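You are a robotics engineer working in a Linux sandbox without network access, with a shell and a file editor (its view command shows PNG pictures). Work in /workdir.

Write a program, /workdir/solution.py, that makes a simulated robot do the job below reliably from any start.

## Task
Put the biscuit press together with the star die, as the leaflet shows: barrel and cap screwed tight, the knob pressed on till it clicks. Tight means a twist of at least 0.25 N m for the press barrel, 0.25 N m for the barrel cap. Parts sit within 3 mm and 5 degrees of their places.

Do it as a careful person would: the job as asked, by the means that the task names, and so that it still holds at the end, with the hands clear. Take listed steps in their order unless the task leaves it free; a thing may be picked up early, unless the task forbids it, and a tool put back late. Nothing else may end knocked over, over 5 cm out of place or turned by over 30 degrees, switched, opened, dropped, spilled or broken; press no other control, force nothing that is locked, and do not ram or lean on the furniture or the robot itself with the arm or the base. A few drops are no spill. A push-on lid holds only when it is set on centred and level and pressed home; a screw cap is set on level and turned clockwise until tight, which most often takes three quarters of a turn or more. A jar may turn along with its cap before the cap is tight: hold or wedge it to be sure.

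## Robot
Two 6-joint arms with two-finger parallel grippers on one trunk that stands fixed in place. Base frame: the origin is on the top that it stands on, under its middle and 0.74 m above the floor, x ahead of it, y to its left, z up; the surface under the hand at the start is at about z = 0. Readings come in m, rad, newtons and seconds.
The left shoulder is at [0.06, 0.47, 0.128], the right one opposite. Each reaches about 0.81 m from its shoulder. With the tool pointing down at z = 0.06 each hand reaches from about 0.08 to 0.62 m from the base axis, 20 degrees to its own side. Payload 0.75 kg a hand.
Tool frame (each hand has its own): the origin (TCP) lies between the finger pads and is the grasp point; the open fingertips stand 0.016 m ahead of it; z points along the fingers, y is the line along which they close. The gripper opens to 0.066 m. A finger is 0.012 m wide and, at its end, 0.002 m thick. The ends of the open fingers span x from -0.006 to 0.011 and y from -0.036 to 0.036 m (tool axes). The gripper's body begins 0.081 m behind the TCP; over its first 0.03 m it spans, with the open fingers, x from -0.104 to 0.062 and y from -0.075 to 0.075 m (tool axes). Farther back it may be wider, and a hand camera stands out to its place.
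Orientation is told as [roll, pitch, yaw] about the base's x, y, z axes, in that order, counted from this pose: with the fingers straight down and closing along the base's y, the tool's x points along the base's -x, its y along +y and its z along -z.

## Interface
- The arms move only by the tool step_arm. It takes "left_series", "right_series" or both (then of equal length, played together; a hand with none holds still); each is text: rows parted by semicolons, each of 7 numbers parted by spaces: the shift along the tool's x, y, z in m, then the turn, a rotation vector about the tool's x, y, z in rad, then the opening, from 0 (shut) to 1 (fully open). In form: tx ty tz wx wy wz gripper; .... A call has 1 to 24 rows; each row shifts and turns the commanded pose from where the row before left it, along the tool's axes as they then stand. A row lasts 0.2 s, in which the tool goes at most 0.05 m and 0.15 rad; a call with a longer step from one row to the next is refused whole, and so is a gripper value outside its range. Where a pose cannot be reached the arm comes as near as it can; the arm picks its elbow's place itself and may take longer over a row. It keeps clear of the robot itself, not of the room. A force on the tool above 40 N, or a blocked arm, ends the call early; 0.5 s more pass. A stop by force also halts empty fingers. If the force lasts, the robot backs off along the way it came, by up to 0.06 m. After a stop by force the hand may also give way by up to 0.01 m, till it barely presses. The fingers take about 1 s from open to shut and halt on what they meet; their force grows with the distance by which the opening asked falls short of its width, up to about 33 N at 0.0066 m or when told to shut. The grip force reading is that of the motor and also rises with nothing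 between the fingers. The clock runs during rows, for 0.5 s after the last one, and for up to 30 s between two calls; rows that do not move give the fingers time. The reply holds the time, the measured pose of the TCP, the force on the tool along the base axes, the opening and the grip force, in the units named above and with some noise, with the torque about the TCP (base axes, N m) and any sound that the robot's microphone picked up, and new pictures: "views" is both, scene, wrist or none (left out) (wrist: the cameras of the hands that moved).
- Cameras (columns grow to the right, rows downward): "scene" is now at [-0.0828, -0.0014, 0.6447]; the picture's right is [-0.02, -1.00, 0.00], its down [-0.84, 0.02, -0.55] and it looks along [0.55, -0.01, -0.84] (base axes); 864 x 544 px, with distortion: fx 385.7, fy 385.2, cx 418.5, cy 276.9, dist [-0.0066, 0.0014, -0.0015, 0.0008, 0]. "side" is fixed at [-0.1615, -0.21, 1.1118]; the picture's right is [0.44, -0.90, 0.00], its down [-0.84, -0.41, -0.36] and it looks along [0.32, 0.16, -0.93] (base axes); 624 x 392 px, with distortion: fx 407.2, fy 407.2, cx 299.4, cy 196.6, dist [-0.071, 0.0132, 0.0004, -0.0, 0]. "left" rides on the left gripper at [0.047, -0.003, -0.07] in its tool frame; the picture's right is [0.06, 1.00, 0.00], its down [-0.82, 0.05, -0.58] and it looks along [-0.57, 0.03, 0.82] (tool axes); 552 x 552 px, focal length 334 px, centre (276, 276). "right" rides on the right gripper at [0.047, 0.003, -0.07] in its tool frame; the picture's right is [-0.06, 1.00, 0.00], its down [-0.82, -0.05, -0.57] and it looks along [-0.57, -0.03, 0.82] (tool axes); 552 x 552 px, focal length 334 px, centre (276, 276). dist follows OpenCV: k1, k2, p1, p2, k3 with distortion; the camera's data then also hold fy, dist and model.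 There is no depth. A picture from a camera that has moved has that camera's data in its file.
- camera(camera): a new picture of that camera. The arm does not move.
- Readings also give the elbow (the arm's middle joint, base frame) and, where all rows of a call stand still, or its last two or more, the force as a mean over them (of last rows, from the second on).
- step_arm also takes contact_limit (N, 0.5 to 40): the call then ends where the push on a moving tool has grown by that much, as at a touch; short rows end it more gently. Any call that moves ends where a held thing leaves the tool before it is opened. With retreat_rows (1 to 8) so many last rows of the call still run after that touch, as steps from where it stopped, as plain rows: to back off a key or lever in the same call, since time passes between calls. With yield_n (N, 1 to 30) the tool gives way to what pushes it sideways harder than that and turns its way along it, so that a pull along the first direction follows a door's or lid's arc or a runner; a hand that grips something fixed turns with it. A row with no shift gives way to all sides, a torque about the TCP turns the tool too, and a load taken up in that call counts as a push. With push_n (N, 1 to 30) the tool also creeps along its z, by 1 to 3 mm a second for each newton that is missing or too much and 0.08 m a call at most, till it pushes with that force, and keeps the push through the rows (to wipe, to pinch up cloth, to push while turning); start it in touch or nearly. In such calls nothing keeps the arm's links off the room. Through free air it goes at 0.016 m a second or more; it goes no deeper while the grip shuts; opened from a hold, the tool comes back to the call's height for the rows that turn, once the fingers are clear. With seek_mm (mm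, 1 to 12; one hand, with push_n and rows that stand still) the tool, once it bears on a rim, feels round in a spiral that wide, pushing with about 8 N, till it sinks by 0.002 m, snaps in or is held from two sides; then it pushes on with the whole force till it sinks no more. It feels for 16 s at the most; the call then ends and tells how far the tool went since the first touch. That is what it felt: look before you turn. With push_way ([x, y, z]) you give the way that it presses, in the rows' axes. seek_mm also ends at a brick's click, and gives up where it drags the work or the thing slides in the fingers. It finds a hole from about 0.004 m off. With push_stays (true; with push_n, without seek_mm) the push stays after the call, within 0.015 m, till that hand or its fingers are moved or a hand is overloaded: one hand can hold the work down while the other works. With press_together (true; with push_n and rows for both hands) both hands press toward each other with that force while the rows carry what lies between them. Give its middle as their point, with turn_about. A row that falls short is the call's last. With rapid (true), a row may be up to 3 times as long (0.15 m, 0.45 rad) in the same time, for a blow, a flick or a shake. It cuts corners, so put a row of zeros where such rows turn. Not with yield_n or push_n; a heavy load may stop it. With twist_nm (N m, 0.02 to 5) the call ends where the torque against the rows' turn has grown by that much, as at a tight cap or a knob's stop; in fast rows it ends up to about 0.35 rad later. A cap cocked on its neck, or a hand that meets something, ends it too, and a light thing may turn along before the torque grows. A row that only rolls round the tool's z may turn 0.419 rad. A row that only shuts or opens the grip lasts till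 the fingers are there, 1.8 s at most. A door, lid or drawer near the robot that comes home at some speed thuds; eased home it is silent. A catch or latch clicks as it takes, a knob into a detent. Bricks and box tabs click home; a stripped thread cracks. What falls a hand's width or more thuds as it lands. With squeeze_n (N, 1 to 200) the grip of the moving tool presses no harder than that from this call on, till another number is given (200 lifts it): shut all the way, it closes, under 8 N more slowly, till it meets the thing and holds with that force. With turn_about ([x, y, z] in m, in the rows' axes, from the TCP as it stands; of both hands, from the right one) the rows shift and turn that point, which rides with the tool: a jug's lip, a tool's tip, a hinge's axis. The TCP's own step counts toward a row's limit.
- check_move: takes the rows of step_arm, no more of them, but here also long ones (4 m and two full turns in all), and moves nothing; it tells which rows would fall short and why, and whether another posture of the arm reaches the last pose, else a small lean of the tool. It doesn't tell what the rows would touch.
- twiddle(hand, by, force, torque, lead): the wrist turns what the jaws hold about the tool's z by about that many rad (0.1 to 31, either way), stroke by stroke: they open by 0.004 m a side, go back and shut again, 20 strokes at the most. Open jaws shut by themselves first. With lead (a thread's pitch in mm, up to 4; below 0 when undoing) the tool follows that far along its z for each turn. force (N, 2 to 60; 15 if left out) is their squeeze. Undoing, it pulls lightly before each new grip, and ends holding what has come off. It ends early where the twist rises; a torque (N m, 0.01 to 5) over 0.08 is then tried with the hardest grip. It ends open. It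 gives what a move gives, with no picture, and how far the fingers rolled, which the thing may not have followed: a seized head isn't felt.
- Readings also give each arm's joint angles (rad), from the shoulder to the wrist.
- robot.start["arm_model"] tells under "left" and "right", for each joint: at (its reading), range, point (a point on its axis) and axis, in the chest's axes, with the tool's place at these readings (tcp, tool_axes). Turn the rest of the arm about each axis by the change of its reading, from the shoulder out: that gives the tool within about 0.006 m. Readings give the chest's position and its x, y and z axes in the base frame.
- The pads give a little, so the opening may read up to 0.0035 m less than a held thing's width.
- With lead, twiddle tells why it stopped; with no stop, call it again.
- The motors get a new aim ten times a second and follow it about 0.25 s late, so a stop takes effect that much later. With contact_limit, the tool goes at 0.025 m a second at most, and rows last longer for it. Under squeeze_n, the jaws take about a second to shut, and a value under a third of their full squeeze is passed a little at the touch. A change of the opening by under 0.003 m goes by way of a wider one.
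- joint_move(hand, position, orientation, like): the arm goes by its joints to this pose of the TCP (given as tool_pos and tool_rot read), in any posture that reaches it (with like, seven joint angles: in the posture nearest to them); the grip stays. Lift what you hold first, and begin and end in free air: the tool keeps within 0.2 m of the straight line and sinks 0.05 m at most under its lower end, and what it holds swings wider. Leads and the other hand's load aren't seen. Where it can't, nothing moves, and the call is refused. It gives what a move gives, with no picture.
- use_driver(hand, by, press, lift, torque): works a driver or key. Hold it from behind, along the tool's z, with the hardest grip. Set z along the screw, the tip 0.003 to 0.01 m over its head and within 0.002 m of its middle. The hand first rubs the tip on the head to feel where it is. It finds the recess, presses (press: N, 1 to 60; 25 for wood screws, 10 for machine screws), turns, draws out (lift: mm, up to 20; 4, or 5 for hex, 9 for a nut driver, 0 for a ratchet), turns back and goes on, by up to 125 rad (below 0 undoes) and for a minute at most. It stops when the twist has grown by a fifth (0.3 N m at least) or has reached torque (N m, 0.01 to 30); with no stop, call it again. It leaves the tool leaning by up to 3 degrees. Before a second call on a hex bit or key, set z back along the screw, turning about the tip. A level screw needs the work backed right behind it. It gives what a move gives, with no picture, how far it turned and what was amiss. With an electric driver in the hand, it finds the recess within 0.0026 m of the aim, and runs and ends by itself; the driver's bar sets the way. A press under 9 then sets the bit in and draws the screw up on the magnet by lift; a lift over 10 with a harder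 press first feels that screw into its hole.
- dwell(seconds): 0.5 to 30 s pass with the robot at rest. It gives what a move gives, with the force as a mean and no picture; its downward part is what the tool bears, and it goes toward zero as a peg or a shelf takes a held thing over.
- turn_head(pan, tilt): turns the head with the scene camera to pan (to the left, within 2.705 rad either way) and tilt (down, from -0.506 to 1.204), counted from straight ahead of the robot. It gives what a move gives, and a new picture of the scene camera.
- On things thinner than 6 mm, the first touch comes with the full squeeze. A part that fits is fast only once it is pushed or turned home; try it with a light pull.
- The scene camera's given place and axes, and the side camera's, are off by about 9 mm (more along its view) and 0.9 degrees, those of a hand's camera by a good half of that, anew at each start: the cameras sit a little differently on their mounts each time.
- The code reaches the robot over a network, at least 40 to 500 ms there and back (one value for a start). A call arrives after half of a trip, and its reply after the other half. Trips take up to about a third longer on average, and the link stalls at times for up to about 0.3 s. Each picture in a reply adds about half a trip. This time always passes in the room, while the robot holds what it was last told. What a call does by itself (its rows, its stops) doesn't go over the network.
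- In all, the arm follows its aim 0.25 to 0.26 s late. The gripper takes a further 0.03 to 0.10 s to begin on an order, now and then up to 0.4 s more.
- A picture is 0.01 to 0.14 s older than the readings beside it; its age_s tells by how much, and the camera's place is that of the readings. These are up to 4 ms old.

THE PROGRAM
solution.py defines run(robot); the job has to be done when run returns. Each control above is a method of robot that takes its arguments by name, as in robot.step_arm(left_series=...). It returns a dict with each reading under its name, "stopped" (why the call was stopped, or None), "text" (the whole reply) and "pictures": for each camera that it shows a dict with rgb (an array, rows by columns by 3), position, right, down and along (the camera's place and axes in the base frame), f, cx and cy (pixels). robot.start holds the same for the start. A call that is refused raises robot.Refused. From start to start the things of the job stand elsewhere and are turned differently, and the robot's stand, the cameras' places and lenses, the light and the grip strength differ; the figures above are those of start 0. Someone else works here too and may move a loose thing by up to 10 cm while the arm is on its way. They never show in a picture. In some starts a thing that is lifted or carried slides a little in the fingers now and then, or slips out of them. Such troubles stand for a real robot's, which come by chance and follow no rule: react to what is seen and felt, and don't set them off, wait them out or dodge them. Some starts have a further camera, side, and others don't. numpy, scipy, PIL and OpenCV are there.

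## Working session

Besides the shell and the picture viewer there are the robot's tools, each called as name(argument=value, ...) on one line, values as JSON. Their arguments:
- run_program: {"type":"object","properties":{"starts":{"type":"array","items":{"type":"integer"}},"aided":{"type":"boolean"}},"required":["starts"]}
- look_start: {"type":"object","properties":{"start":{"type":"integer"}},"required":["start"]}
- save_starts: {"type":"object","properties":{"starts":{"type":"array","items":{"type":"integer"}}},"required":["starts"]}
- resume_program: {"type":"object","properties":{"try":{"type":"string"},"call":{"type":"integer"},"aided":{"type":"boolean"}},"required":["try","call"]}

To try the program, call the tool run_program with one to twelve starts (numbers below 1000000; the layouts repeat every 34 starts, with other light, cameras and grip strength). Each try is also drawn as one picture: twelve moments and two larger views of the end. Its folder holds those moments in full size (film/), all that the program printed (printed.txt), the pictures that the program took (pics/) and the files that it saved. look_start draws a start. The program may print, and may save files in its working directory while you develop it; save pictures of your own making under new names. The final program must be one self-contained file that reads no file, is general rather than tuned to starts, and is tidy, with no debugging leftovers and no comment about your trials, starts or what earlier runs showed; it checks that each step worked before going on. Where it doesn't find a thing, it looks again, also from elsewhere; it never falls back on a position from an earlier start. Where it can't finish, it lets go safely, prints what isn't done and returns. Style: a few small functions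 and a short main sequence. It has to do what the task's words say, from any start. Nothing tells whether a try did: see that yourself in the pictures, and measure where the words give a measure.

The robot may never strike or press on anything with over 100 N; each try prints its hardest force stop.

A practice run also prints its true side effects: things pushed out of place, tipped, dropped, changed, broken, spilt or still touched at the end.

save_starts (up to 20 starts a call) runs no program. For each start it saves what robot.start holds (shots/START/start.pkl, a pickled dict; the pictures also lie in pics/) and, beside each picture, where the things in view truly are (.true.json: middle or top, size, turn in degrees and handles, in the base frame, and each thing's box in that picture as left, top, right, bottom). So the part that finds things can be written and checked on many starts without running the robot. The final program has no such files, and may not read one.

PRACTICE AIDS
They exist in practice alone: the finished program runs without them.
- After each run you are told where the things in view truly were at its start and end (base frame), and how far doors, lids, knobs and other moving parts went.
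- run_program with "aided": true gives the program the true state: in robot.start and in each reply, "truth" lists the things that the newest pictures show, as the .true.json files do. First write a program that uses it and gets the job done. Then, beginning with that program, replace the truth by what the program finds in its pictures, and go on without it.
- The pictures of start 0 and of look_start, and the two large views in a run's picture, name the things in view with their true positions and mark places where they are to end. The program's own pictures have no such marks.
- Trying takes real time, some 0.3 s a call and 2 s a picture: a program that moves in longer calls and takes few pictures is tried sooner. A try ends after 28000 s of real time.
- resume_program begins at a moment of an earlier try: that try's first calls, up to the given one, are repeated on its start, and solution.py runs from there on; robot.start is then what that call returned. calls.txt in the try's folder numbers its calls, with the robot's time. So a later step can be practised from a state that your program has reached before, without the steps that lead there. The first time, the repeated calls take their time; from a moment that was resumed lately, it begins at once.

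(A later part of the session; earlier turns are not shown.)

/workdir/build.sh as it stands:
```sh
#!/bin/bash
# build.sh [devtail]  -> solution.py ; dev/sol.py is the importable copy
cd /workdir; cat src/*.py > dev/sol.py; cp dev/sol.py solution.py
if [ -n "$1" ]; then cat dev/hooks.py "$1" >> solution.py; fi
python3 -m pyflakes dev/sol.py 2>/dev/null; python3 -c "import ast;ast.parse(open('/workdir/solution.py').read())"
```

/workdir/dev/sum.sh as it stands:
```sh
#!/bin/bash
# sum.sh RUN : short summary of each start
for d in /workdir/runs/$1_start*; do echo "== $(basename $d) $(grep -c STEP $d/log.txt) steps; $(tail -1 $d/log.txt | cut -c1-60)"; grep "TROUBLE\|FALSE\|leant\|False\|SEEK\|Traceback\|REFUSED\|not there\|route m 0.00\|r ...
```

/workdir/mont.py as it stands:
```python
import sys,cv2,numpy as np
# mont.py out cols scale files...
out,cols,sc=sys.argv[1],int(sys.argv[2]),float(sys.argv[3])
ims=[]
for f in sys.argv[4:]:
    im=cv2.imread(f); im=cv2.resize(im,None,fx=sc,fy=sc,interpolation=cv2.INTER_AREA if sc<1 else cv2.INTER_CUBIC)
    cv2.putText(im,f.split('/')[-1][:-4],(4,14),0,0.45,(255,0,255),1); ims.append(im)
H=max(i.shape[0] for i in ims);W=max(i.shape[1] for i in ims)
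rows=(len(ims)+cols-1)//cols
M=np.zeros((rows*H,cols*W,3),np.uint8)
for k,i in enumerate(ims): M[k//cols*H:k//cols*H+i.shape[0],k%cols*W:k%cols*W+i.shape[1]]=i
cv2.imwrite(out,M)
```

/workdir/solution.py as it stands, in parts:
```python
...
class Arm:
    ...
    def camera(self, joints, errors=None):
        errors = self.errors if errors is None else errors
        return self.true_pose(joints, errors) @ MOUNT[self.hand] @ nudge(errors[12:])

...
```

run_program(starts=[209,1027,1065,1047,1049,1014], aided=true)

```text
start 209: the program ran to its end; ended at 1471 s after 1099 calls; force stops 0; side effects: none; picture: runs/058_start209/film.png
truly, at the start (base frame, m): die ring middle [0.21, -0.002, 0.009], turned 6.0 degrees; star die middle [0.178, -0.185, 0.019], turned 90.0 degrees; plunger middle [0.185, 0.26, 0.086], turned 145.0 degrees; finger grip middle [0.288, -0.16, 0.019], turned -90.0 degrees; stop sleeve middle [0.276, -0.054, 0.012], turned 66.0 degrees; press barrel middle [0.247, 0.108, 0.055], turned 82.0 degrees; barrel cap middle [0.1, 0.047, 0.008], turned 157.0 degrees; plunger knob middle [0.305, 0.004, 0.015], turned 55.0 degrees; press leaflet middle [0.462, 0.022, 0.133], turned -90.0 degrees; flower die middle [0.178, -0.11, 0.019], turned 90.0 degrees; die board middle [0.238, -0.185, 0.008], turned -90.0 degrees; barrel board middle [0.24, 0.225, 0.004], turned -95.0 degrees; ribbon die middle [0.178, -0.26, 0.019], turned 90.0 degrees
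truly, at the end (base frame, m): die ring middle [0.15, 0.008, 0.009], turned -60.0 degrees; star die middle [0.151, 0.008, 0.006], turned -51.0 degrees; plunger middle [0.15, 0.008, 0.086], turned 129.0 degrees; finger grip middle [0.151, 0.007, 0.107], turned -91.0 degrees; stop sleeve middle [0.149, 0.007, 0.138], turned 114.0 degrees; press barrel middle [0.15, 0.008, 0.064], turned 9.0 degrees; barrel cap middle [0.15, 0.008, 0.118], turned 115.0 degrees; plunger knob middle [0.15, 0.008, 0.167], turned 70.0 degrees; ribbon die middle [0.178, -0.26, 0.019], turned 90.0 degrees; yellow t-shirt middle [0.2, -0.693, 0.011]; barrel board middle [0.24, 0.225, 0.004], turned -95.0 degrees; die board middle [0.238, -0.185, 0.008], turned -90.0 degrees
The barrel is turned to a twist of 0.40 N m.
The cap is turned to a twist of 0.34 N m.
The knob clicked.
The press is put together.

start 1027: the program ran to its end; ended at 1414 s after 1012 calls; force stops 0; side effects: none; picture: runs/058_start1027/film.png
truly, at the start (base frame, m): die ring middle [0.184, 0.005, 0.009], turned 2.0 degrees; star die middle [0.078, -0.185, 0.019], turned 90.0 degrees; plunger middle [0.26, 0.365, 0.078], turned -141.0 degrees; finger grip middle [0.188, -0.16, 0.019], turned -90.0 degrees; stop sleeve middle [0.022, -0.167, 0.012], turned 24.0 degrees; press barrel middle [-0.039, 0.268, 0.055], turned 112.0 degrees; barrel cap middle [0.194, 0.268, 0.016], turned -70.0 degrees; plunger knob middle [0.009, 0.117, 0.015], turned -159.0 degrees; yellow t-shirt middle [0.1, -0.693, 0.011]; ribbon die middle [0.078, -0.26, 0.019], turned 90.0 degrees; barrel board middle [0.138, 0.22, 0.004], turned -90.0 degrees; die board middle [0.138, -0.185, 0.008], turned -90.0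 degrees
truly, at the end (base frame, m): die ring middle [0.177, -0.001, 0.009], turned 111.0 degrees; star die middle [0.177, -0.002, 0.006], turned 48.0 degrees; plunger middle [0.177, -0.002, 0.086], turned -133.0 degrees; finger grip middle [0.176, -0.002, 0.107], turned -97.0 degrees; stop sleeve middle [0.176, -0.002, 0.138], turned 160.0 degrees; press barrel middle [0.177, -0.001, 0.064], turned -70.0 degrees; barrel cap middle [0.177, -0.001, 0.118], turned -156.0 degrees; plunger knob middle [0.177, -0.002, 0.167], turned -84.0 degrees; ribbon die middle [0.078, -0.26, 0.019], turned 90.0 degrees; yellow t-shirt middle [0.1, -0.693, 0.011]; barrel board middle [0.138, 0.22, 0.004], turned -90.0 degrees; die board middle [0.138, -0.185, 0.008], turned -90.0 degrees
The barrel is turned to a twist of 0.41 N m.
The cap is turned to a twist of 0.40 N m.
The knob clicked.
The press is put together.

start 1065: the program ran to its end; ended at 1473 s after 1106 calls; force stops 0; side effects: none; picture: runs/058_start1065/film.png
truly, at the start (base frame, m): die ring middle [0.45, -0.269, 0.009], turned 163.0 degrees; star die middle [0.228, -0.235, 0.019], turned 90.0 degrees; plunger middle [0.359, 0.182, 0.086], turned 35.0 degrees; finger grip middle [0.338, -0.21, 0.019], turned -90.0 degrees; stop sleeve middle [0.039, -0.225, 0.012], turned -59.0 degrees; press barrel middle [0.216, -0.036, 0.055], turned 180.0 degrees; barrel cap middle [0.16, 0.18, 0.012], turned 45.0 degrees; plunger knob middle [0.152, -0.001, 0.015], turned -9.0 degrees; barrel board middle [0.284, 0.16, 0.004], turned -92.0 degrees; flower die middle [0.228, -0.16, 0.019], turned 90.0 degrees; die board middle [0.288, -0.235, 0.008], turned -90.0 degrees; ribbon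 die middle [0.228, -0.31, 0.019], turned 90.0 degrees; press leaflet middle [0.539, 0.065, 0.133], turned -100.0 degrees
truly, at the end (base frame, m): die ring middle [0.253, 0.002, 0.009], turned -154.0 degrees; star die middle [0.253, 0.001, 0.006], turned -44.0 degrees; plunger middle [0.253, 0.002, 0.086], turned 22.0 degrees; finger grip middle [0.253, 0.003, 0.107], turned -91.0 degrees; stop sleeve middle [0.253, 0.002, 0.138], turned -58.0 degrees; press barrel middle [0.253, 0.002, 0.064], turned 127.0 degrees; barrel cap middle [0.253, 0.002, 0.118], turned -62.0 degrees; plunger knob middle [0.253, 0.002, 0.167], turned 51.0 degrees; ribbon die middle [0.228, -0.31, 0.019], turned 90.0 degrees; die board middle [0.288, -0.235, 0.008], turned -90.0 degrees; yellow t-shirt middle [0.25, -0.743, 0.011]; flower die middle [0.228, -0.16, 0.019], turned 90.0 degrees; barrel board middle [0.284, 0.16, 0.004], turned -92.0 degrees
The barrel is turned to a twist of 0.34 N m.
The cap is turned to a twist of 0.35 N m.
The knob clicked.
The press is put together.

start 1047: the program ran to its end; ended at 1233 s after 1038 calls; force stops 0; side effects: none; picture: runs/058_start1047/film.png
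truly, at the start (base frame, m): die ring middle [0.177, -0.086, 0.009], turned -71.0 degrees; star die middle [0.23, -0.336, 0.019], turned 89.0 degrees; plunger middle [0.374, 0.211, 0.078], turned -158.0 degrees; finger grip middle [0.341, -0.313, 0.019], turned -91.0 degrees; stop sleeve middle [0.118, -0.24, 0.012], turned 157.0 degrees; press barrel middle [0.278, -0.136, 0.055], turned 78.0 degrees; barrel cap middle [0.268, 0.075, 0.016], turned 32.0 degrees; plunger knob middle [0.257, -0.046, 0.015], turned -129.0 degrees; barrel board middle [0.294, 0.075, 0.004], turned -92.0 degrees; flower die middle [0.232, -0.261, 0.019], turned 89.0 degrees; press leaflet middle [0.539, -0.1, 0.133], turned -87.0 degrees; die board middle [0.29, -0.337, 0.008], turned -91.0 degrees; ribbon die middle [0.229, -0.411, 0.019], turned 89.0 degrees
truly, at the end (base frame, m): die ring middle [0.138, 0.01, 0.009], turned 47.0 degrees; star die middle [0.137, 0.01, 0.006], turned -64.0 degrees; plunger middle [0.138, 0.01, 0.086], turned 174.0 degrees; finger grip middle [0.137, 0.01, 0.107], turned -87.0 degrees; stop sleeve middle [0.138, 0.011, 0.138], turned 143.0 degrees; press barrel middle [0.138, 0.01, 0.064], turned 145.0 degrees; barrel cap middle [0.138, 0.01, 0.118], turned -118.0 degrees; plunger knob middle [0.138, 0.01, 0.167], turned -144.0 degrees; ribbon die middle [0.229, -0.411, 0.019], turned 89.0 degrees; die board middle [0.29, -0.337, 0.008], turned -91.0 degrees; flower die middle [0.232, -0.261, 0.019], turned 89.0 degrees
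The barrel is turned to a twist of 0.37 N m.
The cap is turned to a twist of 0.42 N m.
The knob clicked.
The press is put together.

start 1049: the program ran to its end; ended at 1636 s after 1026 calls; force stops 0; side effects: none; picture: runs/058_start1049/film.png
truly, at the start (base frame, m): die ring middle [0.17, -0.012, 0.009], turned -150.0 degrees; star die middle [0.178, -0.185, 0.019], turned 90.0 degrees; plunger middle [0.193, 0.366, 0.078], turned 58.0 degrees; finger grip middle [0.288, -0.16, 0.019], turned -90.0 degrees; stop sleeve middle [0.234, -0.35, 0.012], turned -33.0 degrees; press barrel middle [0.217, 0.043, 0.026], turned -160.0 degrees; barrel cap middle [0.159, 0.219, 0.016], turned -174.0 degrees; plunger knob middle [0.359, 0.348, 0.015], turned -165.0 degrees; press leaflet middle [0.485, 0.03, 0.133], turned -95.0 degrees; flower die middle [0.178, -0.11, 0.019], turned 90.0 degrees; die board middle [0.238, -0.185, 0.008], turned -90.0 degrees; barrel board middle [0.238, 0.22, 0.004], turned -90.0 degrees; ribbon die middle [0.178, -0.26, 0.019], turned 90.0 degrees
truly, at the end (base frame, m): die ring middle [0.162, 0.011, 0.009], turned 152.0 degrees; star die middle [0.161, 0.01, 0.006], turned -57.0 degrees; plunger middle [0.162, 0.01, 0.086], turned 51.0 degrees; finger grip middle [0.162, 0.01, 0.107], turned -99.0 degrees; stop sleeve middle [0.162, 0.009, 0.138], turned -79.0 degrees; press barrel middle [0.162, 0.011, 0.064], turned 61.0 degrees; barrel cap middle [0.162, 0.011, 0.118], turned -123.0 degrees; plunger knob middle [0.162, 0.01, 0.167], turned -135.0 degrees; ribbon die middle [0.178, -0.26, 0.019], turned 90.0 degrees; yellow t-shirt middle [0.2, -0.693, 0.011]; barrel board middle [0.238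, 0.22, 0.004], turned -90.0 degrees; die board middle [0.238, -0.185, 0.008], turned -90.0 degrees
The barrel is turned to a twist of 0.38 N m.
The cap is turned to a twist of 0.34 N m.
The knob clicked.
The press is put together.

start 1014: the program ran to its end; ended at 1298 s after 1118 calls; force stops 0; side effects: none; picture: runs/058_start1014/film.png
truly, at the start (base frame, m): die ring middle [0.32, -0.066, 0.009], turned 92.0 degrees; star die middle [0.228, -0.235, 0.019], turned 90.0 degrees; plunger middle [0.207, -0.072, 0.078], turned 152.0 degrees; finger grip middle [0.338, -0.21, 0.019], turned -90.0 degrees; stop sleeve middle [0.275, -0.206, 0.02], turned -179.0 degrees; press barrel middle [0.304, -0.011, 0.035], turned -102.0 degrees; barrel cap middle [0.101, 0.217, 0.008], turned -21.0 degrees; plunger knob middle [0.206, 0.33, 0.015], turned -43.0 degrees; barrel board middle [0.288, 0.17, 0.004], turned -90.0 degrees; flower die middle [0.228, -0.16, 0.019], turned 90.0 degrees; die board middle [0.288, -0.235, 0.008], turned -90.0 degrees; press leaflet middle [0.535, -0.055, 0.133], turned -85.0 degrees; ribbon die middle [0.228, -0.31, 0.019], turned 90.0 degrees
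truly, at the end (base frame, m): die ring middle [0.141, 0.025, 0.009], turned -154.0 degrees; star die middle [0.14, 0.025, 0.006], turned -125.0 degrees; plunger middle [0.141, 0.024, 0.086], turned 152.0 degrees; finger grip middle [0.14, 0.025, 0.107], turned -90.0 degrees; stop sleeve middle [0.14, 0.025, 0.138], turned -177.0 degrees; press barrel middle [0.141, 0.025, 0.064], turned -151.0 degrees; barrel cap middle [0.141, 0.025, 0.118], turned -99.0 degrees; plunger knob middle [0.141, 0.024, 0.167], turned -13.0 degrees; ribbon die middle [0.228, -0.31, 0.019], turned 90.0 degrees; die board middle [0.288, -0.235, 0.008], turned -90.0 degrees; yellow t-shirt middle [0.25, -0.743, 0.011]; barrel board middle [0.288, 0.17, 0.004], turned -90.0 degrees; flower die middle [0.228, -0.16, 0.019], turned 90.0 degrees
Mishap: there is no room to handle the ring.
The barrel is turned to a twist of 0.46 N m.
The cap is turned to a twist of 0.35 N m.
The knob clicked.
The press is put together.
```

```bash
cd /workdir && ./build.sh && cp solution.py dev/final_058.py && grep -c -i -E "hook|truth|pickle" solution.py; awk 'length>120' solution.py | wc -l; dev/sum.sh 058 130 8; for r in runs/058_start*; do echo $r $(grep calibrated $r/log.txt | cut -c22-45) shares $(grep -o 'share [0-9.]*' $r/log.txt | cut -d' ' -f2 | sort -n | head -6 | tr '\n' ' '); done
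```

```text
0
0
== 058_start1014 11 steps; 1118 1298 END cpu 154
 104  135 !!!! TROUBLE there is no room to handle the ring ['move', 'fetch', 'plan_grasp', '__init__']
== 058_start1027 11 steps; 1012 1414 END cpu 126
== 058_start1047 11 steps; 1038 1233 END cpu 147
== 058_start1049 11 steps; 1026 1636 END cpu 169
== 058_start1065 11 steps; 1106 1473 END cpu 149
 348  439     SEEK moved [ 2.  -1.7 -8.3] F [1.3 2.3 2.2]
== 058_start209 11 steps; 1099 1470 END cpu 162
runs/058_start1014 [ 8.9 12. 6. ] [[ 286. shares 0.75 0.76 0.77 0.77 0.77 0.78
runs/058_start1027 [11.6 10.9 12.6] [[ 138. shares 0.72 0.72 0.73 0.74 0.76 0.76
runs/058_start1047 [10.1 11.4 7.4] [[ 287. shares 0.61 0.61 0.62 0.62 0.67 0.70
runs/058_start1049 [15.3 10.2 4.5] [[ 235. shares 0.62 0.63 0.64 0.65 0.66 0.66
runs/058_start1065 [15.6 16.7 4.9] [[ 295. shares 0.69 0.72 0.72 0.74 0.74 0.75
runs/058_start209 [15.9 10.7 11.9] [[ 237. shares 0.55 0.59 0.61 0.64 0.67 0.69
```

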